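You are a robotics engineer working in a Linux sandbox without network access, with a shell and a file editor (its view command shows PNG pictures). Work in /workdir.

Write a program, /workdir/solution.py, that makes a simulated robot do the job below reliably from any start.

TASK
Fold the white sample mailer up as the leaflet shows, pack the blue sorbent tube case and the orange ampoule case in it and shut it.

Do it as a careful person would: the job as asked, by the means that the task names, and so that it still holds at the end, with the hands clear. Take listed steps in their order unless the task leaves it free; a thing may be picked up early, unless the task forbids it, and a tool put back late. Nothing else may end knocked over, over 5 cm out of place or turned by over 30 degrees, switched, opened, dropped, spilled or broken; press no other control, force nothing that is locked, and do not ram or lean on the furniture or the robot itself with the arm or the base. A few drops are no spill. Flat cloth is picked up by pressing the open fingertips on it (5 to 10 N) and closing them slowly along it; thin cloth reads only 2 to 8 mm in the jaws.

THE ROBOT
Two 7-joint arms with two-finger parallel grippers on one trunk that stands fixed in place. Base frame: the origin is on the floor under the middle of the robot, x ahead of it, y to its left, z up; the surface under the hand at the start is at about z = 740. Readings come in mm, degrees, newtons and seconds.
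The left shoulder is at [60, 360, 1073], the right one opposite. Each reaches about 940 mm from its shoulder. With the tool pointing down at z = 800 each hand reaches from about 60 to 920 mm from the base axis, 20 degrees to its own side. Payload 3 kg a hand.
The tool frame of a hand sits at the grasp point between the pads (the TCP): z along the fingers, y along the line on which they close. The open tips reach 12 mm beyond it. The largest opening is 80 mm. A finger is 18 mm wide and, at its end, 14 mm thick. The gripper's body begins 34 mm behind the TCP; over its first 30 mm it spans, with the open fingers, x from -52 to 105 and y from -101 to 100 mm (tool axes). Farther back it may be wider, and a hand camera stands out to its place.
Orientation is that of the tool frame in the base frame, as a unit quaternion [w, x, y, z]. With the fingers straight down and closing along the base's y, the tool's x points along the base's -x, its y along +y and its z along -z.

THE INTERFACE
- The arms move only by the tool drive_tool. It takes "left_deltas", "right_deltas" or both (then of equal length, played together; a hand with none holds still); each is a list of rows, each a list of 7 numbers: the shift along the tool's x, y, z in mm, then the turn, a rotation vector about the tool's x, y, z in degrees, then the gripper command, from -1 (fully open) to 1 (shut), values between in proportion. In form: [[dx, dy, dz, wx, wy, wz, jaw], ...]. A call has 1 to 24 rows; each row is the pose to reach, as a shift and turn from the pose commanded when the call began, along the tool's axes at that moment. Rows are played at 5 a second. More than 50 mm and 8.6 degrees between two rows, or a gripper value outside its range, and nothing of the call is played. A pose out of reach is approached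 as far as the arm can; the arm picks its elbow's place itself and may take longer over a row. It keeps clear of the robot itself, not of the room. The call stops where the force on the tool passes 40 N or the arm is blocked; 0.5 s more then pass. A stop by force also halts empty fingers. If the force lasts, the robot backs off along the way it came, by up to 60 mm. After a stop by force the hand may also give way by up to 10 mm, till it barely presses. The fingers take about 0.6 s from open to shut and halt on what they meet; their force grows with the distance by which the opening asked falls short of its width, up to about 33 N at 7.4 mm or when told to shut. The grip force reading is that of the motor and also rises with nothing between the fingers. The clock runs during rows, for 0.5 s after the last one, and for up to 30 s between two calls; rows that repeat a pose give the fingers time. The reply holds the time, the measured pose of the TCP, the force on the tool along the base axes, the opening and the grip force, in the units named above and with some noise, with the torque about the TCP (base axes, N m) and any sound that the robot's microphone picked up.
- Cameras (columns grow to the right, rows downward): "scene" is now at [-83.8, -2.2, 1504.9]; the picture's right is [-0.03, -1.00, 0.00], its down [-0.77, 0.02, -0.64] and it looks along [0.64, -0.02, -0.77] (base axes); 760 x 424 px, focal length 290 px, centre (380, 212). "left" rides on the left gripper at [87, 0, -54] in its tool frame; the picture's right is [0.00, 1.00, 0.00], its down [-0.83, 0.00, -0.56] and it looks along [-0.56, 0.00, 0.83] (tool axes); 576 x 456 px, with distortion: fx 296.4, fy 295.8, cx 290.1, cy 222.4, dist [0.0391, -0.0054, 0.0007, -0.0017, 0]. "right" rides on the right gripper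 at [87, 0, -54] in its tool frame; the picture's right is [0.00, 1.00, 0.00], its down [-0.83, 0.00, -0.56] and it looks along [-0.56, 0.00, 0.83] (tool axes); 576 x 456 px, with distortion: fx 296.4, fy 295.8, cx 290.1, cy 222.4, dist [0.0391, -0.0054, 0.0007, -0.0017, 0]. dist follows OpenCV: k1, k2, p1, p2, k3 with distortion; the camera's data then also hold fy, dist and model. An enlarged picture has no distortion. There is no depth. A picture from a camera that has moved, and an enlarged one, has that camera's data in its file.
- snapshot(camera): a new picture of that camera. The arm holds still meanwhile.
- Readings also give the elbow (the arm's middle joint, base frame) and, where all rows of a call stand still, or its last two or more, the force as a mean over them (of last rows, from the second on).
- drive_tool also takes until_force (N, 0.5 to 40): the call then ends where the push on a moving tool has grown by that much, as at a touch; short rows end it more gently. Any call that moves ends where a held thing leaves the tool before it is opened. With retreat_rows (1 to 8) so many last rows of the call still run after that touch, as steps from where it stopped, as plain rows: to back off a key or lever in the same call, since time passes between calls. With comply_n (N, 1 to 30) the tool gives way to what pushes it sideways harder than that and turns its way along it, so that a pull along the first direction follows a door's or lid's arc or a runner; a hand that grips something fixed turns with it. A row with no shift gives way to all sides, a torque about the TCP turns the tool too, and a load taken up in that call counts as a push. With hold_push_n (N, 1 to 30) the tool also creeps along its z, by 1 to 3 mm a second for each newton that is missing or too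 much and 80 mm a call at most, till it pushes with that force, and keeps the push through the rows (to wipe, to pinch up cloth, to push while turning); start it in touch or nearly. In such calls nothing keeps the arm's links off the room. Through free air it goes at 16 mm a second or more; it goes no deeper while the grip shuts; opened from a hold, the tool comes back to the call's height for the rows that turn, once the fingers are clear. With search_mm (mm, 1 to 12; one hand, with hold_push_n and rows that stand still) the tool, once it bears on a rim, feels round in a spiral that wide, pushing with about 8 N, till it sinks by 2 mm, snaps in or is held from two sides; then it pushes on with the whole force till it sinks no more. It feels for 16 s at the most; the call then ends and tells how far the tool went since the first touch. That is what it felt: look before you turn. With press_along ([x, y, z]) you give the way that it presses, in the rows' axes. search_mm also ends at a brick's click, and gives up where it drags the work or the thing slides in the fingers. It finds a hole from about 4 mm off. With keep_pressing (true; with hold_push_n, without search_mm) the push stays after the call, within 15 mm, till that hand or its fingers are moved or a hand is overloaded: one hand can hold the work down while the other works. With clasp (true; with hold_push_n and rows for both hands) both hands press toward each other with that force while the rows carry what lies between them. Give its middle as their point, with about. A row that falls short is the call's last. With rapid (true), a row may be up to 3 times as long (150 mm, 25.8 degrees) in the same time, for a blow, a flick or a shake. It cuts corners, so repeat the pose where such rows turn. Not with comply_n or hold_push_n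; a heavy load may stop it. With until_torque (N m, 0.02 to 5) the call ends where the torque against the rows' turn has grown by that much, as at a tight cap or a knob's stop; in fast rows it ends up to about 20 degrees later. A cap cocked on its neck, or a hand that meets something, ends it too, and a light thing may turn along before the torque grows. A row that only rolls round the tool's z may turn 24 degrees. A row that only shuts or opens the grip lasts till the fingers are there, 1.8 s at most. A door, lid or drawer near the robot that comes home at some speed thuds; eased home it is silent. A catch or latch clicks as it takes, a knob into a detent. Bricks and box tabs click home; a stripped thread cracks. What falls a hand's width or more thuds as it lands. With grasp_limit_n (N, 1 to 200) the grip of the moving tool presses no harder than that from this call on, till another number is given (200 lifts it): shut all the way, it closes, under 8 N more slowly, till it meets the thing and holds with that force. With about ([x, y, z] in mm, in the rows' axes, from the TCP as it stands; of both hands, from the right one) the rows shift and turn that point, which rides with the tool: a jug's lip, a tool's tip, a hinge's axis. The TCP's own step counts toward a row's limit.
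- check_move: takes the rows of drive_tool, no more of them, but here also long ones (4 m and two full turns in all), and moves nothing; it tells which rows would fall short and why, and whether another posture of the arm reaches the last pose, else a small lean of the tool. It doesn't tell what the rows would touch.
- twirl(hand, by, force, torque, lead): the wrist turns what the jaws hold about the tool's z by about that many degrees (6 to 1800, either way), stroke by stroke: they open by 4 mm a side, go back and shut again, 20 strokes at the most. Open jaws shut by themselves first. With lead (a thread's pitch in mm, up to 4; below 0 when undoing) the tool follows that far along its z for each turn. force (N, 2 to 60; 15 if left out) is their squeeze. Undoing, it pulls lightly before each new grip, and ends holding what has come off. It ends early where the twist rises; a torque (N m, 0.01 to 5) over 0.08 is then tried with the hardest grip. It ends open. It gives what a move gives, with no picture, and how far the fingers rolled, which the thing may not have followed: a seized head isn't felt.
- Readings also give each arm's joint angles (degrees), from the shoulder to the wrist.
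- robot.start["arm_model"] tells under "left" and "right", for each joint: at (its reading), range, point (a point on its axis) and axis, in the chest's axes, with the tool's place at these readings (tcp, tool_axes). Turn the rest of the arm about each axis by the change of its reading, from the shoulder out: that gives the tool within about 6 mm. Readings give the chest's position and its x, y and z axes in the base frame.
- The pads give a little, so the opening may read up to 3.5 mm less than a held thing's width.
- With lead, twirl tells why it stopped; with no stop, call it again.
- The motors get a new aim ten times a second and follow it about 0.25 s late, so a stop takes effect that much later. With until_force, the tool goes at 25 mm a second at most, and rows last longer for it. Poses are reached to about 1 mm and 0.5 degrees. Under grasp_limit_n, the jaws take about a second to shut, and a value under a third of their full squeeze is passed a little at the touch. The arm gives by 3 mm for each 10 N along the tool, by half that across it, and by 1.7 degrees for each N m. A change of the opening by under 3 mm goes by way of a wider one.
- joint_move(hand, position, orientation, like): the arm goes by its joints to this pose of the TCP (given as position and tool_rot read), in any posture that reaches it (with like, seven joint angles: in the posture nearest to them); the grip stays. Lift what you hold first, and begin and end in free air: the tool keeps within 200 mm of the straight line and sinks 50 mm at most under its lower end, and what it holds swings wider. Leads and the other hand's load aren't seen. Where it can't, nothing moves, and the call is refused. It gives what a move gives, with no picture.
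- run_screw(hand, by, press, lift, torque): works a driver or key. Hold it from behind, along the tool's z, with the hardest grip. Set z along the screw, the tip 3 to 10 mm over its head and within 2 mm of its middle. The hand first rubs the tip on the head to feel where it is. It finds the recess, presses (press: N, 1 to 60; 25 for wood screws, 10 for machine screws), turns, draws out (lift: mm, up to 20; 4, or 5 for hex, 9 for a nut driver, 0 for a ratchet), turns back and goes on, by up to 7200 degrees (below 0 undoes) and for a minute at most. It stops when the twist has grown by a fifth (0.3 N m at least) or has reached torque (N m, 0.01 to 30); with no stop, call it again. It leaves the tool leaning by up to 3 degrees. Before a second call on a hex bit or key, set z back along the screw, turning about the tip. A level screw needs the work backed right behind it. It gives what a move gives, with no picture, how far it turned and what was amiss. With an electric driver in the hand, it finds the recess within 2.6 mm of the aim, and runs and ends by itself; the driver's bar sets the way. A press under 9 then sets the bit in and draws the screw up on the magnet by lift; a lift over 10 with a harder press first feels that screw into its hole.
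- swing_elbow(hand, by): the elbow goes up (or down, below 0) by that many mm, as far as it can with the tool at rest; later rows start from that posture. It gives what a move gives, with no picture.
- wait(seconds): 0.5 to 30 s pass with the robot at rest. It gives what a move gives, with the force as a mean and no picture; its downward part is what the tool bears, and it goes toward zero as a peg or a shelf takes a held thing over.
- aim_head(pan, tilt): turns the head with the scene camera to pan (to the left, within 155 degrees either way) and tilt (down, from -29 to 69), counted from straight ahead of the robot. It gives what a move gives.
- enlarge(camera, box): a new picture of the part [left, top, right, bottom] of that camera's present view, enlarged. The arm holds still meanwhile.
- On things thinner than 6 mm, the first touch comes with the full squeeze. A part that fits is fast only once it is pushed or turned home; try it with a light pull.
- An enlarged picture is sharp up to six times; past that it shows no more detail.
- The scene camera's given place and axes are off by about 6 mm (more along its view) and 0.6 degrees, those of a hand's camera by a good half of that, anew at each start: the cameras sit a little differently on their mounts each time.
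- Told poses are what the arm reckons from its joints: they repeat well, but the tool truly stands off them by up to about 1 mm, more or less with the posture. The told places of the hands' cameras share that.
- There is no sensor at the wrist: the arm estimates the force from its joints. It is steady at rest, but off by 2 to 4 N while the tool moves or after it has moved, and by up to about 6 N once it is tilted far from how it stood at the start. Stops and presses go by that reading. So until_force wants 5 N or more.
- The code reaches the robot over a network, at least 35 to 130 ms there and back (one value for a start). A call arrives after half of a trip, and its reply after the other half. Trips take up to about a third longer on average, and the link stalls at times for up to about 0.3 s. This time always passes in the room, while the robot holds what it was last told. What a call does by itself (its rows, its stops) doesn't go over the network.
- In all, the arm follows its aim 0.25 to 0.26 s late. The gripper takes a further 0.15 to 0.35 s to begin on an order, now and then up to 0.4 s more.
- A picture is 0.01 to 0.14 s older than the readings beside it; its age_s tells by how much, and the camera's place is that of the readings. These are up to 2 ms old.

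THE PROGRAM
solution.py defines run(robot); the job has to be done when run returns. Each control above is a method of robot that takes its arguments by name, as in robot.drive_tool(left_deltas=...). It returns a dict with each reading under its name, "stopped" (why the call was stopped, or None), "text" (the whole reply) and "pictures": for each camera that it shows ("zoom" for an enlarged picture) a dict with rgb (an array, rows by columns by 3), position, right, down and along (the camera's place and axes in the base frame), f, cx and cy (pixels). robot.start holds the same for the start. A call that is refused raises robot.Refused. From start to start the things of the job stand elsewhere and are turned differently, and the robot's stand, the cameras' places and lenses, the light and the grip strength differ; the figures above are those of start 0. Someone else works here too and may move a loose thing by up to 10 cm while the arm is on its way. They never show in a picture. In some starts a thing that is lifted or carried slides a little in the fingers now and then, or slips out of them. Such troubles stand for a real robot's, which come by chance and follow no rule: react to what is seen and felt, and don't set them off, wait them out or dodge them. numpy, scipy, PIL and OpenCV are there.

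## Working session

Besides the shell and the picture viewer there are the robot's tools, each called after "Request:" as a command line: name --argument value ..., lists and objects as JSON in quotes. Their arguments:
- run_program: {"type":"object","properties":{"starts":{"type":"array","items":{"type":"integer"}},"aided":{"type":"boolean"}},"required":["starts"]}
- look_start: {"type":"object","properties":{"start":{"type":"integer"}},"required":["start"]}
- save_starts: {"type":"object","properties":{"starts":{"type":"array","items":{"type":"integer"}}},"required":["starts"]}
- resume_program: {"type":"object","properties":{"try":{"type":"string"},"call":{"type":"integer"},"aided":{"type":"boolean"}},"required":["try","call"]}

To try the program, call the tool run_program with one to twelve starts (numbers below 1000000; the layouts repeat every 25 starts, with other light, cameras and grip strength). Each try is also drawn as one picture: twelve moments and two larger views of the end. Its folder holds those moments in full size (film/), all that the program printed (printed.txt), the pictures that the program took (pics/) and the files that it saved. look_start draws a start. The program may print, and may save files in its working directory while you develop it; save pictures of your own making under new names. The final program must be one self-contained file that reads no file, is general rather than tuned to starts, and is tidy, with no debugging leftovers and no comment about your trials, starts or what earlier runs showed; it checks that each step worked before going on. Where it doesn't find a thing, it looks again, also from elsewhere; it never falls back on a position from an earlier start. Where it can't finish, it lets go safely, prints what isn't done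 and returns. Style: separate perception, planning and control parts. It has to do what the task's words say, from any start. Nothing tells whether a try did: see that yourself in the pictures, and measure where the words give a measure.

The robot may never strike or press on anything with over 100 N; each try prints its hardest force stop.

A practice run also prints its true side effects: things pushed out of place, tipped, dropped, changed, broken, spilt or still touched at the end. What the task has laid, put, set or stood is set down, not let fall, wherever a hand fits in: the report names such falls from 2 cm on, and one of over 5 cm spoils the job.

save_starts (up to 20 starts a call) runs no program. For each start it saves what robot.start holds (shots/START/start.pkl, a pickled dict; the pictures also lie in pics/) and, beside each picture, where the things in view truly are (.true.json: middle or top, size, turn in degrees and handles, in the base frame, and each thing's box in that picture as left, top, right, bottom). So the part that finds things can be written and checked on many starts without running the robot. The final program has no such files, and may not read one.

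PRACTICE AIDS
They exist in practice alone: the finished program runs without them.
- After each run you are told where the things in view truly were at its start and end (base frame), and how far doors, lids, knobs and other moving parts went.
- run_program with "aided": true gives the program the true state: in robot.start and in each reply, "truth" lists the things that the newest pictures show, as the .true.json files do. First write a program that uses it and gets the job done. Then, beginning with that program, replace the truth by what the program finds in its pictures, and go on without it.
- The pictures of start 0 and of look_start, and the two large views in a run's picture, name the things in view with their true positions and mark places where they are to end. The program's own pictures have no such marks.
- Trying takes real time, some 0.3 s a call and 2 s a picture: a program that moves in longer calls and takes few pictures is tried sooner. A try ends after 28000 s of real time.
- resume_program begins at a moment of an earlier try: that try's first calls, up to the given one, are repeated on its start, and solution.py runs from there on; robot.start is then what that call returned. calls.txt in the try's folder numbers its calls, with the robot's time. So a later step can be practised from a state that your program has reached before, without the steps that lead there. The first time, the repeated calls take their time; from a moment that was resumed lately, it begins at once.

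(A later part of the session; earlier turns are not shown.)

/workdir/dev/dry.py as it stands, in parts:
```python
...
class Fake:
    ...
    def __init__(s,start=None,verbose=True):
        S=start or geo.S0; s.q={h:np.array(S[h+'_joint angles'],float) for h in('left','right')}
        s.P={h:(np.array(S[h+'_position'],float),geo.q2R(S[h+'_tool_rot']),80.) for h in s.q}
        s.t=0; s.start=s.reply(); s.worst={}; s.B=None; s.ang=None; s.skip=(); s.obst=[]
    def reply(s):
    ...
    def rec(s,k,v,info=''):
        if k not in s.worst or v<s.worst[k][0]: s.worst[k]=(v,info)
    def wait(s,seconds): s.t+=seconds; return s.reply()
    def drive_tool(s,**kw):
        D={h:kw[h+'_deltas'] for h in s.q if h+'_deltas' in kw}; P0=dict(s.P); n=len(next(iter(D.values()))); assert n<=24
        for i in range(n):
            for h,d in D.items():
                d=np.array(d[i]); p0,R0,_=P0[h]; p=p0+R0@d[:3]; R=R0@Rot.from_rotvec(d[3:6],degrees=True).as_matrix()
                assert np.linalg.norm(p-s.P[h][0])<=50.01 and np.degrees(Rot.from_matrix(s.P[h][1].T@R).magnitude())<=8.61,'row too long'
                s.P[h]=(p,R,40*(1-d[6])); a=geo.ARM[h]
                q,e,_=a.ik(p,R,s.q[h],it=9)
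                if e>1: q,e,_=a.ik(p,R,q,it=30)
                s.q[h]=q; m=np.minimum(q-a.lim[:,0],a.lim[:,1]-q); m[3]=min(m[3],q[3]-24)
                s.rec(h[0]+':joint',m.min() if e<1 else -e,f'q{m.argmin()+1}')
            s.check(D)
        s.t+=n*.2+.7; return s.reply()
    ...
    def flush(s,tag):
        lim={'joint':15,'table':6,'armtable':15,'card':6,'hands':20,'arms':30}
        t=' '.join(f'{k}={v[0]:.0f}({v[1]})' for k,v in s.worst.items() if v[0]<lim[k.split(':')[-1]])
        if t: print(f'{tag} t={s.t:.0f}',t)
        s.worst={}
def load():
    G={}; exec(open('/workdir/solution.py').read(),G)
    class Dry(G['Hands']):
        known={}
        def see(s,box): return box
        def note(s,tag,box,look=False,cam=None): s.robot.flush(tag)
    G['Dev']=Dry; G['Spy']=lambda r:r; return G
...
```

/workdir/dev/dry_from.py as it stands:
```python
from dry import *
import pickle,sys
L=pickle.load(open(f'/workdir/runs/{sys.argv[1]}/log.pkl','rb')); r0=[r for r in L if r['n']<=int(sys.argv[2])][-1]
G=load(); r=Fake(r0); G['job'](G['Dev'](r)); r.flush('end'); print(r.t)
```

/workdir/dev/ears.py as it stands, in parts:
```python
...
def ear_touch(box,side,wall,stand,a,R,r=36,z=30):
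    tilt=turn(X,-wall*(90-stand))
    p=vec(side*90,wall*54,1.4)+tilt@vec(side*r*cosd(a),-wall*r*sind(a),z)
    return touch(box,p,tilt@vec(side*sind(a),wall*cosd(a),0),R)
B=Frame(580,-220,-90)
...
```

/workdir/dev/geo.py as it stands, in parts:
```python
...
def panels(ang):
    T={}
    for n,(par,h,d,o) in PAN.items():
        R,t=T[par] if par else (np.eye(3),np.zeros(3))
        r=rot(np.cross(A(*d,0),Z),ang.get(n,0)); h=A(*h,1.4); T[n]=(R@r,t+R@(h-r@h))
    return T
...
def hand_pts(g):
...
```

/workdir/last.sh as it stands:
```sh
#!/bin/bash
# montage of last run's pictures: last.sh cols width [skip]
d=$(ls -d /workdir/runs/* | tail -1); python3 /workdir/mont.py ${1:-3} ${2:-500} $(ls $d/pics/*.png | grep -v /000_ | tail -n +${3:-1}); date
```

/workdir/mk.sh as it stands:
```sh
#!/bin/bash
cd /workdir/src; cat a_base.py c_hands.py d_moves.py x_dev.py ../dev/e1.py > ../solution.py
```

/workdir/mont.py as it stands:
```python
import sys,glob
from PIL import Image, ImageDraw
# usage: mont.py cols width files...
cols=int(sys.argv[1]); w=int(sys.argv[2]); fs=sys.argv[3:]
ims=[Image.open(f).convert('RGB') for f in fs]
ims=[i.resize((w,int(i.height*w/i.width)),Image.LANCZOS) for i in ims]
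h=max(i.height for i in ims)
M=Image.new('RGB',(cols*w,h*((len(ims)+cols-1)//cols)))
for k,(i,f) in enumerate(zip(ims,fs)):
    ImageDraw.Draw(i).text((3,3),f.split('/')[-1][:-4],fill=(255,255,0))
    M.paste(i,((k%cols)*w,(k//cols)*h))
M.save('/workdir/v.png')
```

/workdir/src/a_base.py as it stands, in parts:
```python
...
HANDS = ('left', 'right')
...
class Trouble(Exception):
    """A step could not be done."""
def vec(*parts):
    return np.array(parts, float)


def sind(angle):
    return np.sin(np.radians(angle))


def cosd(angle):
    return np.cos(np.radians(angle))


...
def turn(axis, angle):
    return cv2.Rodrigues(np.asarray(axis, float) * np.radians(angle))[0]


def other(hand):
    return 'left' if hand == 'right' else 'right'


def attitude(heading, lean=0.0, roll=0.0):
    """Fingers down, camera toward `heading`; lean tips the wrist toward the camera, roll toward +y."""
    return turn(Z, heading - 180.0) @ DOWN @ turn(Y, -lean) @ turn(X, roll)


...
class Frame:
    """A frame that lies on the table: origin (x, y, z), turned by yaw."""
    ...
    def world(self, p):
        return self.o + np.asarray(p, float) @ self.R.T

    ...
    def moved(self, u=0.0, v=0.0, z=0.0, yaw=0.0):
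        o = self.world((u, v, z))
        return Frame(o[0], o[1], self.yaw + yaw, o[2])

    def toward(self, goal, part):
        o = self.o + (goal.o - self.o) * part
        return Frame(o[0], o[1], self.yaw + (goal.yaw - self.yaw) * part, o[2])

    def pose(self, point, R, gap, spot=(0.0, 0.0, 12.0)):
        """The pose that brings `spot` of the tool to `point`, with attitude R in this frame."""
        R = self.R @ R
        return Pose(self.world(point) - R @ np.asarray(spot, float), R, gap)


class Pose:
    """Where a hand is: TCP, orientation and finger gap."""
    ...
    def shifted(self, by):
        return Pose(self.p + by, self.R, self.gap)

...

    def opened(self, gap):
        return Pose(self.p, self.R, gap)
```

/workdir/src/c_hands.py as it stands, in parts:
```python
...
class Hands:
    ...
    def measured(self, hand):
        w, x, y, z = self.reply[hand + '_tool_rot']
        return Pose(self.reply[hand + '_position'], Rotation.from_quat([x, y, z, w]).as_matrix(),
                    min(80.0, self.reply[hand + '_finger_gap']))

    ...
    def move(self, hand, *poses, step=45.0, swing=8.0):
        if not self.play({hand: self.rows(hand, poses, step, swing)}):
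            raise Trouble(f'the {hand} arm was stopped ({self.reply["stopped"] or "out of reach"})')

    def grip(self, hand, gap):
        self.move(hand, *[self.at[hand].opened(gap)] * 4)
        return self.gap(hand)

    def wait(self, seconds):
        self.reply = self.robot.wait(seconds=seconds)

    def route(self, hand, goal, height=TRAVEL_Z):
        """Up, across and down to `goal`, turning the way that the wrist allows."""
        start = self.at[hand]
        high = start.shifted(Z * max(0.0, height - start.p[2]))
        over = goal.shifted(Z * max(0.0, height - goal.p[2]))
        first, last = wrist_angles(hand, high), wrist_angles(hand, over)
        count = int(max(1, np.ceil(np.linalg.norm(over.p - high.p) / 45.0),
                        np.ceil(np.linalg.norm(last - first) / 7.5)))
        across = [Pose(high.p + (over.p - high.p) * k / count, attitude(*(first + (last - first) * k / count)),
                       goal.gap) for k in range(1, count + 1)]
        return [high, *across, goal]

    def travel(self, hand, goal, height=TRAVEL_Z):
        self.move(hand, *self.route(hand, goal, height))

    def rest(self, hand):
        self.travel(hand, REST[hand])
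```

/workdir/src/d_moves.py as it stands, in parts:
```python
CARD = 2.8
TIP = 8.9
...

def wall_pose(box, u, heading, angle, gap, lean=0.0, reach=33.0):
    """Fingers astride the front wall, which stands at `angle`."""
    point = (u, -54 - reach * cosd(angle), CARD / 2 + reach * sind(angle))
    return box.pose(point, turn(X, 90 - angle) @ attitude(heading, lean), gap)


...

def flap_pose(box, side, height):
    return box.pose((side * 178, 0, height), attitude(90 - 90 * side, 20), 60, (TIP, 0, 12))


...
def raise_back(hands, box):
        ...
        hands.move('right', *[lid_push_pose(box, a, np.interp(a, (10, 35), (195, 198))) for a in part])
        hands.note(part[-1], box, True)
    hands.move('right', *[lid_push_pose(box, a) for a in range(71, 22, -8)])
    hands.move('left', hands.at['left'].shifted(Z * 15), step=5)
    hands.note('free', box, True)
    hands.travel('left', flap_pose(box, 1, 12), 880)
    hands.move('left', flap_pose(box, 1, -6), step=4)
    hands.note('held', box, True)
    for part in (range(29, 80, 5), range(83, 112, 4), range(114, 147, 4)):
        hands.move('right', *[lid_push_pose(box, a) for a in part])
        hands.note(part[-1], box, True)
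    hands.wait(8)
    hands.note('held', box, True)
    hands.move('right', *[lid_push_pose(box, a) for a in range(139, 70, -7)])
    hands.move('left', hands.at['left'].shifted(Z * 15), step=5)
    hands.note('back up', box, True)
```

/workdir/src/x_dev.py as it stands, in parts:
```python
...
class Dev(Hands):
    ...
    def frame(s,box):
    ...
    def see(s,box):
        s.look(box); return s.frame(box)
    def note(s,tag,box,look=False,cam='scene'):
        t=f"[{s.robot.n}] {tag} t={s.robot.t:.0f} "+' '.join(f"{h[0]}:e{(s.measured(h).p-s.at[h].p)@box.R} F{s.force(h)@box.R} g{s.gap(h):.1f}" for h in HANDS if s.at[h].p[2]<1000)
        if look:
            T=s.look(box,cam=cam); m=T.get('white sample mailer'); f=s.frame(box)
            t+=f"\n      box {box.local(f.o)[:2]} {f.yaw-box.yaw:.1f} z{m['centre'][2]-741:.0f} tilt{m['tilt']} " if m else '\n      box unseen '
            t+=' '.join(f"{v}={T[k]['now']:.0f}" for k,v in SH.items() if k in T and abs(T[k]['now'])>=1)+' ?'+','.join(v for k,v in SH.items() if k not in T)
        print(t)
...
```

```bash
cd /workdir && cat > dev/opt1.py <<'E'
from ears import *
from scipy.optimize import minimize, differential_evolution
def sub(P): return P[::3]
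def cl(p,ang,skip,hold):
    out={}
    for n,(Rr,t) in geo.panels(ang).items():
        if n[0]=='l' or n=='T': continue
        d,k,_=geo.sdf((sub(geo.PP[n])@Rr.T+t)@B.R.T+B.o,p.p,p.R,p.gap,'upper' if n in skip else True); out[n+k]=d-1.4+(8 if n in skip else 0)
    W=geo.hand_pts(p.gap)[0]@p.R.T+p.p; out['table']=W[:,2].min()-740
    out['hands']=geo.sdf(W[::2],hold.p,hold.R,hold.gap)[0]-4
    return out
hold=wall_pose(B,-60,180,83,3,20)
for a in (-12,30,60,90,120,150):
  for name,x0 in (('V',(-90,15,-15)),('S',(190,-50,0)),('M',(225,-25,-25))):
    f=lambda x:-min(min(cl(ear_touch(B,1,1,80,a,attitude(*x[:3]),r=35,z=np.clip(x[3],22,35)),dict(F=83,B=80,rfe=92,rbe=max(a,0)),('rbe',),hold).values()),14)+0.01*np.abs(x[:3]-x0).sum()
    r=minimize(f,np.r_[x0,30],method='Nelder-Mead',options=dict(maxfev=130,initial_simplex=np.r_[x0,30]+np.r_[np.zeros((1,4)),np.diag([15,10,10,4])]))
    x=r.x; o=cl(ear_touch(B,1,1,80,a,attitude(*x[:3]),r=35,z=np.clip(x[3],22,35)),dict(F=83,B=80,rfe=92,rbe=max(a,0)),('rbe',),hold)
    print(a,name,x.round(),{k:round(v) for k,v in o.items() if v<15},flush=True)
E
time python3 dev/opt1.py
```

```text
-12 V [-97.  34. -29.  28.] {'Lbody': 15, 'rbef-2': 12, 'rocam': 7, 'rtcam': 6, 'ricam': 9, 'rwbody': 6, 'table': 8}
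-12 S [179. -50.  25.  35.] {'rwcam': 14, 'table': 14}
-12 M [225. -30. -27.  43.] {'rwtop': 14}
30 V [-92.  18. -30.  36.] {'rwbody': 14}
30 S [190. -50. -10.  38.] {'rwcam': 14}
30 M [225. -45. -25.  32.] {'rwbody': 14}
60 V [-90.  29. -15.  33.] {'rwblock': 14}
60 S [190. -50.   0.  30.] {'Bf+0': 15, 'rwbody': 15}
60 M [210. -54.   4.  25.] {'rof+0': 14, 'riblock': 14, 'rwtop': 13, 'table': 13}
90 V [-90.  21. -15.  31.] {'rwblock': 14}
90 S [173. -59.   0.  38.] {'rwbody': 14}
90 M [214.   1. -38.  33.] {'Fcam': 9, 'Lbody': 5, 'robody': 14, 'rtbody': 12, 'ribody': 5, 'rwbody': 5, 'table': 5}
120 V [-92.  17. -11.  37.] {'Fcam': 14, 'rwblock': 14}
120 S [160. -63.  25.  34.] {'rfef-0': 7, 'roblock': 7, 'rtblock': 8, 'riblock': 10, 'rwbody': 7, 'table': 10}
120 M [219.   6. -38.  35.] {'Fcam': 5, 'Lbody': 5, 'rfebody': 7, 'robody': 6, 'rtbody': 5, 'ribody': 5, 'rwbody': 15, 'table': 5}
150 V [-99.  19.  -3.  35.] {'Fcam': 7, 'Lblock': 7, 'rwblock': 9}
150 S [195. -42.  -1.  32.] {'Bf+2': 2, 'Lbody': -6, 'rbef+2': 6, 'rwbody': -19}
150 M [245.   5. -26.  18.] {'basef-0': 11, 'Fcam': 3, 'Lbody': 3, 'rfebody': 4, 'rbef+2': 14, 'rtbody': 14, 'ribody': 13, 'rwblock': 3, 'table': 13}
real	0m9.278s
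user	0m9.395s
sys	0m0.060s
```

```bash
cd /workdir && cat > dev/opt2.py <<'E'
from ears import *
from scipy.optimize import minimize
def cl(p,ang,skip,hold):
    out={}
    for n,(Rr,t) in geo.panels(ang).items():
        if n[0]=='l' or n in('T','base'): continue
        d,k,_=geo.sdf((geo.PP[n][::3]@Rr.T+t)@B.R.T+B.o,p.p,p.R,p.gap,'upper' if n in skip else True); out[n+k]=d-1.4+(10 if n in skip else 0)
    W=geo.hand_pts(p.gap)[0]@p.R.T+p.p; out['table']=W[:,2].min()-740
    out['hands']=geo.sdf(W[::2],hold.p,hold.R,hold.gap)[0]-4
    return out
hold=wall_pose(B,-60,180,83,3,20)
prev=np.array([270,19,-4,34.])
for a in (150,135,120,100,80,60,45,30,15,0,-14):
    def ev(x): 
        o=cl(ear_touch(B,1,1,80,a,attitude(*x[:3]),r=35,z=np.clip(x[3],24,36)),dict(F=83,B=80,rfe=92,rbe=max(a,0)),('rbe',),hold); return o
    f=lambda x:sum(max(0,15-v)**2 for v in ev(x).values())+0.01*((x-prev)**2).sum()
    r=minimize(f,prev,method='Nelder-Mead',options=dict(maxfev=300,initial_simplex=prev+np.r_[np.zeros((1,4)),np.diag([-15,-10,-10,4])]))
    prev=r.x; prev[3]=np.clip(prev[3],24,36); print(a,prev.round(),{k:round(v) for k,v in ev(prev).items() if v<14},flush=True)
for a,x in ((-14,(230,-22,-32)),(0,(232,-20,-32)),(20,(240,-8,-33)),(40,(250,5,-31)),(60,(260,16,-25)),(90,(268,21,-16)),(120,(268,19,-11)),(150,(264,19,-4))):
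    print(a,{k:round(v) for k,v in ev(np.r_[x,35]).items() if v<15})
E
time python3 dev/opt2.py
```

```text
150 [260.  19.  -0.  36.] {'Fcam': 7, 'Lblock': 9, 'rwblock': 11}
135 [259.  18.  -3.  36.] {'Fcam': 13, 'Lblock': 13}
120 [259.  18.  -3.  36.] {}
100 [260.  18.  -3.  36.] {}
80 [268.  23.  -7.  36.] {}
60 [267.  28.  -7.  36.] {}
45 [266.  32.  -7.  36.] {}
30 [266.  38.  -7.  36.] {}
15 [267.  42.  -0.  36.] {'rocam': 14, 'rwblock': 12}
0 [268.  42.  -2.  36.] {'Bf+2': 13, 'rocam': 10, 'rwblock': 4, 'table': 12}
-14 [291.  36. -19.  36.] {'ricam': 11, 'rwbody': 3, 'table': 13}
-14 {'ribody': 14, 'rwtop': 3}
0 {'rwbody': -1}
20 {'Lbody': -2, 'rwbody': -21}
40 {'Lbody': -2, 'rwbody': 0}
60 {'rwblock': 5}
90 {'rwblock': 14}
120 {'Fcam': 11}
150 {'Fcam': 6, 'Lblock': 8, 'rfecam': 13, 'rwblock': 9}
real	0m9.414s
user	0m9.535s
sys	0m0.052s
```

```bash
cd /workdir && python3 - <<'E'
s=open('src/d_moves.py').read()
i=s.index('def wall_pose'); j=s.index('def flap_pose')
s=s[:i]+s[j:]
s=s.replace("range(114, 147, 4)","range(114, 156, 4)").replace("range(139, 70, -7)","range(147, 70, -7)")
s+='''SIDE = {'left': -1, 'right': 1}
STAND = 85.0


def sided(hand, heading, lean=0.0, roll=0.0):
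    """An attitude given for the right hand, mirrored for the left."""
    return attitude(heading, lean, roll) if hand == 'right' else attitude(180 - heading, lean, -roll)


def touch_pose(box, point, normal, R, gap=0.0, finger=0):
    """The foremost corner of the shut tips, or of one finger, at `point` of a face with this normal."""
    half, into = vec(TIP, 7.0 if finger else 14.0, 0), -normal @ R
    spot = half * np.tanh(3 * into)
    spot += into * (np.abs(into) @ half - into @ spot) + vec(0, finger * (gap / 2 + 7), 12)
    return box.pose(point + normal * CARD / 2, R, gap, spot)


def wall_pose(box, hand, gap, stand=STAND, u=60.0, lean=20.0, reach=33.0):
    """Fingers astride the front wall, on the hand's own side."""
    point = (SIDE[hand] * u, -54 - reach * cosd(stand), CARD / 2 + reach * sind(stand))
    return box.pose(point, turn(X, 90 - stand) @ sided(hand, 0, lean), gap)


def pinch_front(hands, hand, box, **place):
    hands.travel(hand, wall_pose(box, hand, 36, **place).shifted(Z * 50), 990)
    hands.move(hand, wall_pose(box, hand, 36, **place), step=15)
    if not 1.0 < hands.grip(hand, 0) < 6.0:
        raise Trouble('the front wall is not in the fingers')


def carry(hands, hand, box, goal, height=1.0, **place):
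    count = int(max(abs(goal.yaw - box.yaw) / 5, np.linalg.norm(goal.o - box.o) / 12)) + 1
    frames = [box.toward(goal, k / count) for k in range(count + 1)]
    hands.move(hand, *[wall_pose(frame.moved(z=height), hand, 0, **place) for frame in frames],
               wall_pose(goal.moved(z=-2), hand, 0, **place))


def let_go(hands, hand):
    hands.move(hand, hands.at[hand].shifted(Z * 2))
    hands.grip(hand, 30)
    hands.move(hand, hands.at[hand].shifted(Z * 60), step=15)


def ear_pose(box, hand, wall, stand, angle, R, reach=35.0, height=33.0):
    """The shut tips on the outside of an ear of the front (-1) or back (1) wall."""
    side, tilt = SIDE[hand], turn(X, wall * (stand - 90))
    point = vec(side * 90, wall * 54, CARD / 2) + tilt @ vec(side * reach * cosd(angle), -wall * reach * sind(angle), height)
    return touch_pose(box, point, tilt @ vec(side * sind(angle), wall * cosd(angle), 0), R)


def fold_front_ear(hands, hand, box):
    def arc(angles):
        return [ear_pose(box, hand, -1, STAND, a, sided(hand, 270, 0, -15), height=30) for a in angles]
    hands.travel(hand, arc([-25])[0], 900)
    hands.move(hand, *arc(range(-10, 151, 10)))
    hands.note('ear', box, True)
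    hands.wait(8)
    hands.move(hand, *arc(range(135, 74, -15)))
    hands.move(hand, hands.at[hand].shifted(Z * 60))
    hands.note('front ear', box, True)


def fold_back_ear(hands, hand, box, stand):
    def beside(angles):
        return [ear_pose(box, hand, 1, stand, a, sided(hand, 182, np.interp(a, (30, 80), (-50, -57)),
                                                       np.interp(a, (-15, 55), (22, 0)))) for a in angles]

    def above(angles):
        return [ear_pose(box, hand, 1, stand, a, sided(hand, np.interp(a, (80, 120), (268, 260)),
                                                       np.interp(a, (30, 100), (36, 18)),
                                                       np.interp(a, (80, 150), (-8, -1))), height=36) for a in angles]
    out = box.R @ vec(SIDE[hand], 0, 0)
    first = beside([-18])[0]
    hands.travel(hand, first.shifted(45 * out), 900)
    hands.move(hand, first, step=15)
    hands.move(hand, *beside(range(-5, 106, 10)))
    hands.note('beside', box, True)
    hands.move(hand, *beside(range(90, 44, -15)))
    hands.move(hand, hands.at[hand].shifted(50 * out))
    hands.note('free', box, True)
    first = above([32])[0]
    hands.travel(hand, first.shifted(35 * out + box.R @ vec(0, -25, 25)), 880)
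    hands.move(hand, first.shifted(30 * out), first, step=15)
    hands.move(hand, *above(range(40, 151, 10)))
    hands.note('above', box, True)
    hands.wait(8)
    hands.move(hand, *above(range(135, 74, -15)))
    hands.move(hand, hands.at[hand].shifted(box.R @ vec(0, -30, 50)))
    hands.note('back ear', box, True)


'''
open('src/d_moves.py','w').write(s)
E
cat > dev/e1.py <<'E'
def job(H):
    B=H.see(Frame(622,-158,-193))
    pinch_front(H,'right',B,stand=83)
    H.note('pinched',B,True)
    H.B=S=Frame(590,-200,-90)
    carry(H,'right',B,S)
    H.note('carried',S,True)
    H.robot.B=S; H.robot.ang=dict(F=85,B=79)
    fold_front_ear(H,'left',S)
    H.robot.ang=dict(F=85,B=79,lfe=90)
    fold_back_ear(H,'left',S,79)
    H.rest('left')
    let_go(H,'right'); H.rest('right')
    H.note('end',S,True)
E
./mk.sh; tail -4 runs/030_start0/calls.txt; python3 dev/dry_from.py 030_start0 42
```

```text
65 116.5 s enlarge
66 120.7 s drive_tool
67 124.7 s drive_tool
68 124.8 s enlarge
pinched t=7 arms=-70() hands=-19(body/cam)
carried t=12 r:joint=-7(q6) hands=-27(l7/knob) arms=-66()
ear t=19 hands=17(body/block) l:card=3(f-2-lfe)
beside t=39 l:card=-13(cam-lw)
free t=42 l:card=-3(f-2-lbe)
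above t=51 l:joint=2(q7)
end t=74 r:joint=-413(q6) r:card=-1(f+2-F)
74.10000000000001
```

```bash
cd /workdir && python3 dev/dry_from.py 030_start0 99; python3 -c "
import pickle
S=pickle.load(open('shots/0/start.pkl','rb')); print(S['arm_model']['right']['range'],S['arm_model']['left']['range'])"
```

```text
carried t=12 r:joint=-7(q6)
ear t=20 l:card=3(f-2-lfe) hands=17(body/block)
beside t=40 l:card=-13(cam-lw)
free t=42 l:card=-3(f-2-lbe)
above t=52 l:joint=2(q7)
end t=75 r:joint=-413(q6) r:card=-1(f+2-F)
74.70000000000002
[[-164.0, 164.0], [-99.0, 99.0], [-164.0, 164.0], [6.0, 174.0], [-164.0, 164.0], [-33.0, 179.0], [-209.0, 119.0]] [[-164.0, 164.0], [-99.0, 99.0], [-164.0, 164.0], [6.0, 174.0], [-164.0, 164.0], [-33.0, 179.0], [-209.0, 119.0]]
```

```bash
cd /workdir && python3 - <<'E'
s=open('dev/dry.py').read()
s=s.replace("s.worst[k]=(v,info)","s.worst[k]=(v,f'{info} #{s.calls}.{s.row}')")
s=s.replace("s.t=0; s.start","s.t=0; s.calls=0; s.row=0; s.start")
s=s.replace("        for i in range(n):\n            for h,d","        s.calls+=1\n        for i in range(n):\n            s.row=i\n            for h,d")
s=s.replace("f'q{m.argmin()+1}')","f'q{m.argmin()+1} {np.round(q).astype(int)}')")
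s=s.replace("print(f'{tag} t={s.t:.0f}',t)","print(f'{tag} #{s.calls} t={s.t:.0f}',t)")
open('dev/dry.py','w').write(s)
E
python3 dev/dry_from.py 030_start0 99
```

```text
carried #4 t=12 r:joint=-7(q6 [  -3   40    0  111 -139  -31   50] #4.21)
ear #6 t=20 l:card=3(f-2-lfe #6.1) hands=17(body/block #6.16)
beside #11 t=40 l:card=-13(cam-lw #11.2)
free #13 t=42 l:card=-3(f-2-lbe #12.1)
above #16 t=52 l:joint=2(q7 [ 40  39 -10 107 -85   7 117] #14.21)
end #23 t=75 r:joint=-413(q6 [-118  -49   66  115 -140  -31  117] #23.17) r:card=-1(f+2-F #20.0)
74.70000000000002
```

```bash
cd /workdir && python3 - <<'E'
s=open('src/d_moves.py').read()
s=s.replace("def ear_pose(box, hand, wall, stand, angle, R, reach=35.0, height=33.0):","def ear_pose(box, hand, wall, stand, angle, R, height, gap=0.0, reach=35.0):")
s=s.replace("wall * cosd(angle), 0), R)","wall * cosd(angle), 0), R, gap, side if gap else 0)")
s=s.replace("""sided(hand, 182, np.interp(a, (30, 80), (-50, -57)),
                                                       np.interp(a, (-15, 55), (22, 0)))) for a in angles]""","""sided(hand, 180, -52), 33, 40) for a in angles]""")
s=s.replace("range(-5, 106, 10)","range(-5, 96, 10)").replace("range(90, 44, -15)","range(80, 34, -15)").replace("above([32])","above([28])")
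open('src/d_moves.py','w').write(s)
s=open('src/c_hands.py').read()
i=s.index("        count = int(max(1, np.ceil(np.linalg.norm(over.p"); j=s.index("    def travel")
s=s[:i]+'''        knots = [(high.p, first), (over.p, last)]
        if np.linalg.norm(over.p - high.p) > 200:
            knots[1:1] = [(high.p + (over.p - high.p) * part, (first + (last - first) * spin) * vec(1, 0, 0))
                          for part, spin in ((0.2, 0.1), (0.8, 0.9))]
        across = []
        for (p0, a0), (p1, a1) in zip(knots, knots[1:]):
            count = int(max(1, np.ceil(np.linalg.norm(p1 - p0) / 45.0), np.ceil(np.linalg.norm(a1 - a0) / 7.5)))
            across += [Pose(p0 + (p1 - p0) * k / count, attitude(*(a0 + (a1 - a0) * k / count)), goal.gap)
                       for k in range(1, count + 1)]
        return [high, *across, goal]

'''+s[j:]
open('src/c_hands.py','w').write(s)
E
sed -i 's/side if gap else 0)/1 if gap else 0)/' src/d_moves.py; ./mk.sh; python3 dev/dry_from.py 030_start0 99; python3 - <<'E'
import sys; sys.path.insert(0,'/workdir/dev')
from dry import *
G=load(); print(G['sided']('right',180,-52)[:,1],G['sided']('left',180,-52)[:,1])
E
```

```text
carried #4 t=12 r:joint=-7(q6 [  -3   40    0  111 -139  -31   50] #4.21)
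ear #6 t=20 l:card=3(f-2-lfe #6.1) hands=17(body/block #6.16)
beside #11 t=40 l:card=-9(cam-lw #11.3)
free #13 t=42 l:card=-9(cam-lw #12.3)
above #16 t=52 l:joint=-4(q7 [ 30  39   2 107 -92  13 117] #14.21)
end #23 t=76 r:joint=-359(q6 [  60   42 -106  114 -144  -31  117] #23.20) r:card=-1(f+2-F #20.0)
75.90000000000002
[0. 1. 0.] [ 0. -1.  0.]
```

```bash
cd /workdir && sed -i 's/1 if gap else 0)/side if gap else 0)/' src/d_moves.py; ./mk.sh; python3 - <<'E'
import sys,pickle; sys.path.insert(0,'/workdir/dev')
from dry import *
L=pickle.load(open(f'/workdir/runs/030_start0/log.pkl','rb'))
for r in L[-14:]: print(r['n'],r['left_joint angles'],r['right_joint angles'])
G=load(); r=Fake(L[-1])
oc=r.check
def chk(D):
    if r.calls in(1,4,14) and r.row%3==0:
        h=list(D)[0]; print(r.calls,r.row,r.q[h].round(),r.P[h][0].round(),G['attitude_angles'](r.P[h][1]).round())
    oc(D)
r.check=chk
G['job'](G['Dev'](r))
E
```

```text
21 [24.4, 64.0, 22.3, 72.2, -9.4, 40.6, -62.8] [-52.9, 28.4, 35.4, 130.1, 57.6, 51.5, 36.6]
23 [24.4, 64.0, 22.3, 72.1, -9.4, 40.7, -62.8] [-31.9, 9.6, 38.3, 132.6, 33.2, 35.2, 82.9]
25 [24.4, 64.0, 22.3, 72.0, -9.4, 40.7, -62.8] [-52.4, 33.8, 32.2, 127.9, 55.8, 50.7, 33.4]
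26 [24.3, 63.2, 22.4, 73.2, -9.4, 40.4, -62.6] [-52.3, 33.7, 32.2, 128.0, 55.8, 50.6, 33.5]
28 [69.2, 40.3, -18.3, 119.5, -14.3, 6.9, 56.4] [-52.3, 33.7, 32.2, 128.0, 55.8, 50.5, 33.5]
29 [69.1, 41.7, -18.2, 119.0, -14.1, 5.9, 56.5] [-52.3, 33.7, 32.2, 128.0, 55.8, 50.6, 33.5]
31 [69.1, 41.7, -18.2, 119.0, -14.1, 5.9, 56.5] [-30.9, 9.5, 37.4, 132.5, 33.0, 35.3, 83.4]
33 [69.1, 41.7, -18.2, 119.0, -14.1, 5.9, 56.5] [-16.0, 18.6, 34.6, 122.3, 4.3, 34.6, 117.1]
35 [69.1, 41.7, -18.2, 119.0, -14.1, 5.9, 56.5] [13.6, 31.4, 12.5, 110.9, 11.0, 29.5, 118.6]
37 [69.1, 41.7, -18.2, 119.0, -14.1, 5.9, 56.5] [13.5, 31.4, 12.5, 110.9, 11.0, 29.4, 118.6]
39 [69.1, 41.7, -18.2, 119.0, -14.0, 6.0, 56.5] [0.2, 7.8, 4.1, 132.3, 45.6, 39.3, 72.1]
40 [69.1, 40.7, -18.3, 119.4, -14.1, 6.6, 56.2] [0.3, 7.8, 4.1, 132.3, 45.4, 39.3, 72.3]
42 [69.1, 40.7, -18.3, 119.4, -14.1, 6.6, 56.2] [-5.9, -26.6, -11.8, 150.0, -6.2, 56.0, -13.0]
43 [47.4, -38.2, -40.6, 151.2, -27.1, 62.5, 26.6] [-5.9, -26.5, -11.7, 150.0, -6.2, 56.0, -12.9]
1 0 [-14. -26.  -4. 150.  -2.  56. -16.] [ 430. -480. 1040.] [180.   0.  -0.]
1 3 [ -2. -20.   2. 147.   1.  53.   2.] [ 473. -362. 1025.] [177.  -0.  -0.]
1 6 [ 13.  -9.   1. 138.   0.  50.  21.] [ 516. -243. 1010.] [173.  -0.  -0.]
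1 9 [ 25.   2.   1. 129.  -8.  46.  41.] [ 554. -138.  997.] [170.   7.   2.]
1 12 [ 31.  11.  -0. 125. -32.  37.  67.] [573. -86. 951.] [170.  20.   7.]
1 15 [ 30.  25.  -1. 124. -44.  26.  80.] [573. -86. 835.] [170.  20.   7.]
4 0 [ 28.  32.  -1. 122. -51.  21.  88.] [573. -87. 787.] [169.  20.   5.]
4 3 [ 24.  29.  -1. 128. -65.  13.  83.] [ 552. -108.  787.] [184.  20.   5.]
4 6 [ 19.  28.  -1. 131. -80.   5.  80.] [ 535. -133.  787.] [198.  20.   5.]
4 9 [ 13.  28.  -0. 131. -98.  -2.  79.] [ 523. -160.  787.] [213.  20.   5.]
4 12 [   5.   30.    3.  128. -118.   -8.   80.] [ 518. -188.  787.] [228.  20.   5.]
4 15 [  -2.   32.    5.  125. -126.  -14.   69.] [ 517. -215.  787.] [242.  20.   5.]
4 18 [  -3.   36.    3.  119. -133.  -23.   59.] [ 522. -241.  787.] [257.  20.   5.]
4 21 [  -3.   40.   -0.  111. -139.  -31.   50.] [ 532. -264.  787.] [272.  20.   5.]
carried #4 t=12 r:joint=-7(q6 [  -3   40    0  111 -139  -31   50] #4.21)
ear #6 t=20 l:card=3(f-2-lfe #6.1) hands=17(body/block #6.16)
beside #11 t=40 l:card=3(f-2-lbe #11.6)
free #13 t=42 l:card=3(f-2-lbe #12.2)
14 0 [ 27.  40.  -0. 106.  86.  45.  45.] [612. -16. 812.] [270. -52.   0.]
14 3 [ 28.  32.  -1. 107.  72.  45.  57.] [612. -17. 880.] [265. -47.   0.]
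14 6 [ 30.  33.  -1. 103.  45.  47.  66.] [612. -19. 880.] [249. -31.   2.]
14 9 [ 33.  34.  -1. 100.  23.  46.  70.] [612. -21. 880.] [234. -16.   3.]
14 12 [ 36.  33.  -1. 103.   4.  40.  70.] [612. -23. 880.] [218.  -0.   5.]
14 15 [ 38.  31.  -2. 109. -18.  28.  73.] [612. -26. 880.] [203.  15.   6.]
14 18 [ 39.  30.  -6. 113. -54.  13.  90.] [612. -28. 880.] [187.  31.   8.]
14 21 [ 30.  39.   2. 107. -92.  13. 117.] [612. -29. 818.] [182.  36.   8.]
above #16 t=52 l:joint=-4(q7 [ 30  39   2 107 -92  13 117] #14.21)
end #23 t=76 r:joint=-359(q6 [  60   42 -106  114 -144  -31  117] #23.20) r:card=-1(f+2-F #20.0)
```

Request:
resume_program --try "030_start0" --call 67 --aided true

```text
start 0: the program ran to its end; ended at 198 s after 36 calls; force stops 0; side effects: none; picture: runs/031_start0/film.png
truly, at the start (base frame, mm): white sample mailer middle [546.0, -134.0, 741.0], turned -93.0 degrees; blue sorbent tube case middle [584.0, 268.0, 752.0], turned 52.0 degrees; white sample mailer inside top [550.0, -134.0, 743.0], turned -93.0 degrees; orange ampoule case middle [650.0, 215.0, 752.0], turned 52.0 degrees; grey post tray middle [617.0, 242.0, 744.0], turned 52.0 degrees; white sample mailer right back ear middle [621.0, -252.0, 741.0], turned to 0.0 degrees (shut 90.0, open 0.0); white sample mailer right outer wall middle [538.0, -257.0, 741.0], turned to -0.0 degrees (shut 90.0, open 0.0); white sample mailer right wall top middle [536.0, -290.0, 741.0], turned to 0.0 degrees (shut 90.0, open 0.0); white sample mailer right lid wing middle [705.0, -247.0, 741.0], turned to 0.0 degrees (shut 90.0, open 0.0); white sample mailer right inner wall middle [534.0, -322.0, 741.0], turned to 0.0 degrees (shut 90.0, open 0.0); white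 sample mailer back wall middle [629.0, -139.0, 741.0], turned to -0.0 degrees (shut 90.0, open 0.0); white sample mailer left inner wall middle [557.0, 54.0, 741.0], turned to 0.0 degrees (shut 90.0, open 0.0); white sample mailer right front ear middle [457.0, -242.0, 741.0], turned to -0.0 degrees (shut 90.0, open 0.0); white sample mailer lid middle [711.0, -144.0, 741.0], turned to -0.0 degrees (shut 90.0, open 0.0); white sample mailer left wall top middle [555.0, 22.0, 741.0], turned to 0.0 degrees (shut 90.0, open 0.0); white sample mailer front wall middle [462.0, -129.0, 741.0], turned to 0.0 degrees (shut 90.0, open 0.0)
truly, at the end (base frame, mm): white sample mailer middle [589.0, -198.0, 741.0], turned -90.0 degrees; blue sorbent tube case middle [584.0, 268.0, 752.0], turned 52.0 degrees; white sample mailer inside top [593.0, -198.0, 743.0], turned -90.0 degrees; orange ampoule case middle [650.0, 215.0, 752.0], turned 52.0 degrees; white sample mailer right front ear middle [531.0, -312.0, 769.0], turned to -0.8 degrees (shut 90.0, open 0.0); white sample mailer front wall middle [531.0, -198.0, 771.0], turned to 83.3 degrees (shut 90.0, open 0.0); white sample mailer right outer wall middle [589.0, -321.0, 742.0], turned to 0.7 degrees (shut 90.0, open 0.0); white sample mailer right wall top middle [589.0, -354.0, 742.0], turned to -0.5 degrees (shut 90.0, open 0.0); white sample mailer right back ear middle [653.0, -312.0, 768.0], turned to -1.1 degrees (shut 90.0, open 0.0); white sample mailer right lid wing middle [680.0, -302.0, 847.0], turned to 0.1 degrees (shut 90.0, open 0.0); white sample mailer back wall middle [653.0, -198.0, 769.0], turned to 70.4 degrees (shut 90.0, open 0.0); white sample mailer lid middle [679.0, -198.0, 847.0],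 turned to 0.7 degrees (shut 90.0, open 0.0); white sample mailer right inner wall middle [589.0, -386.0, 743.0], turned to 0.4 degrees (shut 90.0, open 0.0); white sample mailer left front ear middle [555.0, -107.0, 772.0], turned to 86.9 degrees (shut 90.0, open 0.0); white sample mailer left back ear middle [630.0, -106.0, 776.0], turned to 85.0 degrees (shut 90.0, open 0.0); white sample mailer tuck flap middle [704.0, -198.0, 921.0], turned to 1.4 degrees (shut 90.0, open 0.0)
truly, parts that move: white sample mailer right back ear turns from 90 (shut) to 0 (open) degrees: 0 at the start, -3.4 to 0.2 on the way, -1.1 at the end; white sample mailer right outer wall turns from 90 (shut) to 0 (open) degrees: -0 at the start, -0.2 to 0.8 on the way, 0.7 at the end; white sample mailer right wall top turns from 90 (shut) to 0 (open) degrees: 0 at the start, -0.6 to 0 on the way, -0.5 at the end; white sample mailer right lid wing turns from 90 (shut) to 0 (open) degrees: 0 at the start, 0 to 0.1 on the way, 0.1 at the end; white sample mailer right inner wall turns from 90 (shut) to 0 (open) degrees: 0 at the start, 0 to 0.7 on the way, 0.4 at the end; white sample mailer back wall turns from 90 (shut) to 0 (open) degrees: -0 at the start, -0 to 136.9 on the way, 70.4 at the end; white sample mailer left inner wall turns from 90 (shut) to 0 (open) degrees: 0 at the start, 0 to 0.6 on the way, 0.6 at the end; white sample mailer right front ear turns from 90 (shut) to 0 (open) degrees: -0 at the start, -0.9 to -0 on the way, -0.8 at the end
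[5] pinched t=132 r:e[ 1.7  1.4 -0.5] F[1.  1.4 2.5] g2.8
      box [-0.4  0.3] -0.0 z1 tilt0 F=83 B=78 L=1 lbe=-1 rbe=-1 ?T,lt,li,lw
[7] carried t=137 r:e[ 0.1 -0.6  1.5] F[-0.5  0.6  5.6] g2.8
      box [-2.2 -0.8] 0.0 z1 tilt0 F=85 B=75 L=1 lbe=-1 rbe=-1 ?T,lt,li,lw
[10] ear t=145 l:e[0.7 1.  0.6] F[-1.9  0.4  1.3] g0.0 r:e[ 0.9 -0.6  1.5] F[1.3 2.  4.3] g2.8
      box [-1.4 -0.2] 0.0 z1 tilt0 F=85 B=75 lfe=148 lbe=-1 rbe=-1 ?L,T,ri,rw
[14] front ear t=156 l:e[0.9 0.6 0.2] F[-0.9  0.8  0. ] g0.0 r:e[ 0.1 -0.5  1.6] F[-0.8  0.7  4.3] g2.8
      box [-2.  -0.2] 0.0 z1 tilt0 F=85 B=74 lfe=87 lbe=-1 rbe=-1 ?L,T,ri,rw
[18] beside t=165 l:e[-2.5  2.9  0.9] F[-5.9  4.2  1.6] g40.4 r:e[ 1.7 -1.7  1.4] F[ 2.7 -0.6  5.4] g2.8
      box [-0.8 -2.2] 0.5 z3 tilt3 F=88 B=92 lfe=92 lbe=92 rbe=-1 ?L,T,ri,rw
[21] free t=168 l:e[0.8 0.4 1.1] F[-0.4 -0.2  1.5] g40.0 r:e[-0.  -0.9  1.4] F[-1.1  1.3  3.6] g2.8
      box [-2.2 -0.8] 0.0 z1 tilt0 F=85 B=78 lfe=87 lbe=46 rbe=-1 ?L,T,ri,rw
[25] above t=177 l:e[0.4 0.8 0.8] F[-0.2 -0.3 -0.3] g0.0 r:e[ 0.7 -0.9  1.3] F[-0.8  0.7  4.3] g2.8
      box [-1.  -0.2] 0.0 z0 tilt0 F=85 B=75 lfe=87 lbe=148 rbe=-1 ?T,li,ri,rw
[29] back ear t=189 l:e[-0.3  0.4  0.4] F[1.5 1.6 0.4] g0.0 r:e[ 0.2 -0.7  1.3] F[-1.4  1.   3.7] g2.8
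      box [-2.  -0.2] 0.0 z1 tilt0 F=85 B=70 lfe=87 lbe=85 rbe=-1 ?L,T,ri,rw
   > 35 right hand out of reach, approached as far as the arm can: row 1 (row 1: joint 5, 6 at its end (1 is at the shoulder); short by 43.0 mm and 1.0 degrees)
TROUBLE the right arm was stopped (out of reach)
[35] trouble t=198 r:e[0. 0. 0.] F[ 0.5  0.9 -2.7] g29.8
      box [-1.8 -1. ] 0.0 z0 tilt0 F=83 B=70 T=1 lfe=87 lbe=85 rbe=-1 ?lo,lt,li,lw
```

```bash
cd /workdir && python3 - <<'E'
import pickle
L=pickle.load(open(f'/workdir/runs/031_start0/log.pkl','rb'))
for r in L: print(r['n'],round(r['t']),[round(x) for x in r['left_joint angles']],[round(x) for x in r['right_joint angles']])
E
./last.sh 4 400
```

```text
3 129 [47, -38, -41, 151, -27, 62, 26] [21, 26, 8, 124, -49, 29, 83]
4 130 [47, -38, -41, 151, -27, 62, 26] [24, 33, 5, 121, -54, 25, 89]
5 132 [47, -38, -41, 151, -27, 62, 26] [24, 32, 5, 121, -55, 25, 89]
7 137 [47, -38, -41, 151, -27, 62, 26] [-6, 40, 4, 110, -144, -31, 54]
9 141 [59, 39, -13, 111, 46, 26, 8] [-6, 40, 4, 110, -143, -31, 54]
10 145 [56, 48, -15, 96, 41, 33, 13] [-6, 40, 4, 110, -143, -31, 54]
12 154 [56, 48, -15, 96, 41, 33, 13] [-6, 40, 4, 110, -143, -31, 54]
13 155 [54, 44, -14, 103, 43, 30, 8] [-6, 40, 4, 110, -143, -31, 54]
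14 156 [57, 37, -18, 105, 40, 35, 11] [-6, 40, 4, 110, -143, -31, 54]
16 161 [37, 49, -14, 96, 92, 52, 46] [-6, 40, 4, 110, -143, -31, 54]
17 162 [39, 52, -12, 91, 92, 50, 50] [-6, 40, 4, 110, -143, -31, 54]
18 165 [44, 47, -10, 99, 98, 45, 46] [-6, 40, 4, 110, -144, -31, 54]
20 167 [41, 48, -11, 98, 95, 48, 46] [-6, 40, 4, 110, -143, -31, 54]
21 168 [38, 46, -13, 103, 95, 52, 42] [-6, 40, 4, 110, -143, -31, 54]
23 173 [68, 46, -30, 117, 14, -9, 37] [-6, 40, 4, 110, -143, -31, 54]
24 174 [66, 54, -29, 106, 14, -4, 39] [-6, 40, 4, 110, -143, -31, 54]
25 177 [65, 56, -27, 87, 13, 31, 51] [-6, 40, 4, 111, -143, -31, 54]
27 186 [65, 56, -26, 87, 13, 31, 51] [-6, 40, 4, 111, -143, -31, 54]
28 188 [60, 48, -20, 103, 13, 8, 36] [-6, 40, 4, 110, -143, -31, 54]
29 189 [66, 40, -25, 111, 12, 10, 38] [-6, 40, 4, 110, -143, -31, 54]
31 193 [47, -38, -41, 151, -27, 62, 27] [-6, 40, 4, 111, -143, -31, 54]
32 194 [47, -38, -41, 151, -27, 62, 27] [-6, 40, 4, 111, -143, -31, 54]
33 195 [47, -38, -41, 151, -27, 62, 27] [-6, 40, 4, 111, -143, -31, 54]
34 197 [47, -38, -41, 151, -27, 62, 27] [-17, 34, 20, 111, -163, -33, 74]
35 198 [47, -38, -41, 151, -27, 62, 27] [-17, 34, 20, 111, -163, -33, 74]
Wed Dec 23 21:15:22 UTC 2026
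```

View /workdir/v.png

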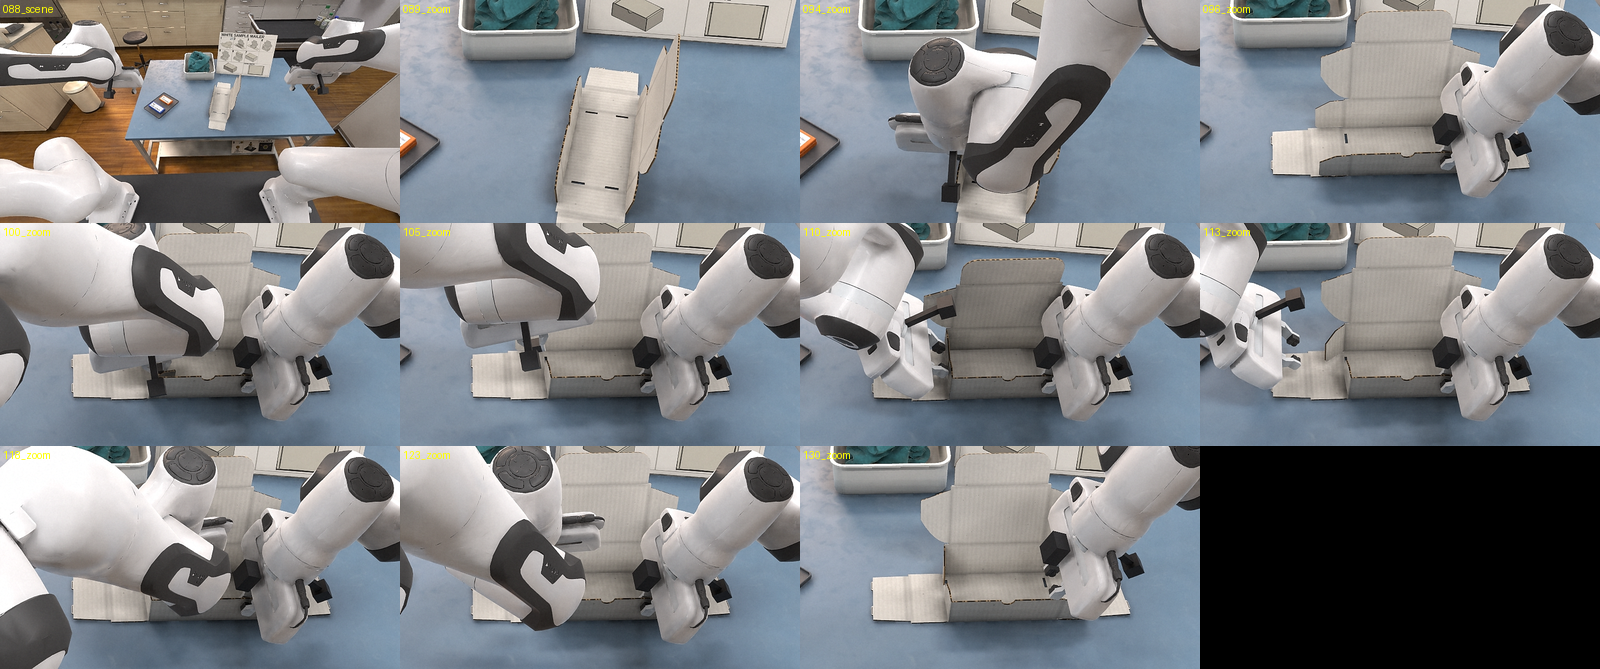

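```bash
cd /workdir && python3 - <<'E'
s=open('src/a_base.py').read()
s=s.replace("""    def opened(self, gap):""","""    def swung(self, pivot, axis, angle):
        R = turn(axis, angle)
        return Pose(pivot + R @ (self.p - pivot), R @ self.R, self.gap)

    def opened(self, gap):""")
open('src/a_base.py','w').write(s)
s=open('src/d_moves.py').read()
s=s.replace("range(-5, 96, 10)","range(-5, 86, 10)").replace("range(80, 34, -15)","range(70, 24, -15)").replace("above([28])","above([24])")
s+='''def side_pose(box, hand, angle, R, gap=0.0, reach=105.0):
    """The tips under a side flap that is raised by `angle`."""
    side = SIDE[hand]
    point = vec(side * (93.2 + reach * cosd(angle)), 0, CARD / 2 + reach * sind(angle))
    return touch_pose(box, point, vec(side * sind(angle), 0, -cosd(angle)), R, gap, 0)


def roll_pose(box, hand, angle, roll, gap, reach=40.0):
    """The inner fingertip on an inner wall that has been rolled over by `angle`."""
    side = SIDE[hand]
    normal = vec(side * cosd(angle), 0, sind(angle))
    point = vec(side * (89.8 - reach * sind(angle)), 0, 58 + reach * cosd(angle)) + 3.45 * normal
    return touch_pose(box, point, normal, sided(hand, 270, 0, roll), gap, side)


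def astride_pose(box, hand, gap, height, roll=0.0, outer=95.5):
    """The outer pad at the outer wall."""
    side = SIDE[hand]
    return box.pose((side * outer, 0, height), sided(hand, 270, 0, roll), gap, (0, -side * gap / 2, 12))


def fold_side(hands, hand, box):
    side, holder = SIDE[hand], other(hand)
    held = hands.at[holder]
    low = box.pose((side * 200, 0, 12), sided(hand, 180, -48), 0)
    out = box.R @ vec(side, 0, 0)
    hands.travel(hand, low.shifted(45 * out + 10 * Z), 900)
    tipped = (held.shifted(Z * 2).swung(box.world((0, 54, 0)), box.R[:, 0], -10)
              .swung(box.world((-side * 219, 0, 0)), box.R[:, 1], -side * 6))
    hands.move(holder, tipped, step=10, swing=3)
    hands.move(hand, low, step=15)
    hands.note('under', box, True)
    hands.move(holder, held, step=10, swing=3)
    hands.note('down', box, True)
    beside = sided(hand, 180, -48)
    hands.move(hand, *[side_pose(box, hand, a, beside) for a in range(14, 63, 6)])
    hands.note('62', box, True)
    hands.move(hand, *[side_pose(box, hand, 62, beside @ turn(Z, -side * spin)) for spin in range(6, 91, 7)])
    hands.note('spun', box, True)
    hands.move(hand, *[side_pose(box, hand, a, sided(hand, 270, 0, np.interp(a, (62, 90), (-48, -35)))) for a in range(66, 91, 6)])
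    hands.note('90', box, True)
    hands.move(hand, *[roll_pose(box, hand, a, np.interp(a, (0, 90), (-35, -15)), 0, np.interp(a, (0, 90), (45, 40)))
                       for a in range(10, 51, 10)])
    hands.note('50', box, True)
    hands.move(hand, *[roll_pose(box, hand, 50, -24, gap, 42) for gap in (10, 20, 30, 40, 44, 44)])
    hands.move(hand, *[roll_pose(box, hand, a, np.interp(a, (0, 90), (-35, -15)), 44, 40) for a in range(60, 91, 10)])
    hands.note('flat', box, True)
    hands.move(hand, astride_pose(box, hand, 44, 40, -10, 98), astride_pose(box, hand, 44, 22, 0, 96.5), step=5, swing=3)
    hands.note('down', box, True)
    hands.move(hand, *[astride_pose(box, hand, gap, 22) for gap in (36, 28, 20, 20)])
    hands.note('20', box, True)
    hands.move(hand, *[astride_pose(box, hand, 10, 22, 0, 94.8).opened(gap) for gap in (10, 0, 0, 0, 0, 0)])
    hands.note('shut', box, True)
    hands.grip(hand, 34)
    hands.note('open', box, True)
    hands.move(hand, hands.at[hand].shifted(Z * 70), step=15)
    hands.note('side', box, True)


'''
open('src/d_moves.py','w').write(s)
E
cat > dev/e1.py <<'E'
def job(H):
    H.B=S=Frame(589,-198,-90)
    H.at['right'].gap=30
    H.reply=H.robot.joint_move(hand='right',position=[430,-480,1040],orientation=[0,0,1,0],like=[-6,-26,-12,150,-6,56,-13]) if 0 else H.reply
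    H.at['right']=H.measured('right').opened(0)
    H.robot.B=S; H.robot.ang=dict(F=85,B=72,lfe=87,lbe=85,lo=90,lt=90,li=90); H.robot.skip=('lo','lt','li','lfe','lbe')
    H.at['right']=wall_pose(Frame(590,-200,-90).moved(z=-2),'right',0)
    H.at['left'].gap=0
    S=H.see(S)
    fold_side(H,'left',S)
    H.rest('left')
    H.note('end',S,True)
E
./mk.sh; grep -n "" runs/031_start0/calls.txt | tail -8;  python3 dev/dry_from.py 031_start0 31; python3 - <<'E'
import sys; sys.path.insert(0,'/workdir/dev')
from dry import *
G=load(); globals().update(G)
for h in HANDS: print(sided(h,180,-48)@turn(Z,-SIDE[h]*90), sided(h,270,0,-48),sep='\n')
E
```

```text
96:96 188.8 s drive_tool
97:97 188.8 s enlarge
98:98 192.8 s drive_tool
99:99 193.6 s drive_tool
100:100 195.4 s drive_tool
101:101 197.0 s drive_tool
102:102 197.8 s drive_tool
103:103 197.9 s enlarge
under #3 t=8 l:joint=13(q7 [ 32  13  -5 125   2  42 106] #1.12) r:joint=-133(q6 [  -5   43    1   99 -147  -31   62] #2.3) r:card=2(f+2-F #2.0)
down #4 t=10 r:joint=-99(q6 [  -4   43    1  102 -146  -31   60] #4.0) r:card=-2(f-2-F #4.3)
35.599999999999994
[[ 0.  -0.7  0.7]
 [-1.  -0.   0. ]
 [ 0.  -0.7 -0.7]]
[[ 0.  -0.7  0.7]
 [-1.  -0.   0. ]
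 [ 0.  -0.7 -0.7]]
[[-0.  -0.7 -0.7]
 [-1.   0.   0. ]
 [ 0.   0.7 -0.7]]
[[-0.  -0.7 -0.7]
 [-1.   0.   0. ]
 [ 0.   0.7 -0.7]]
```

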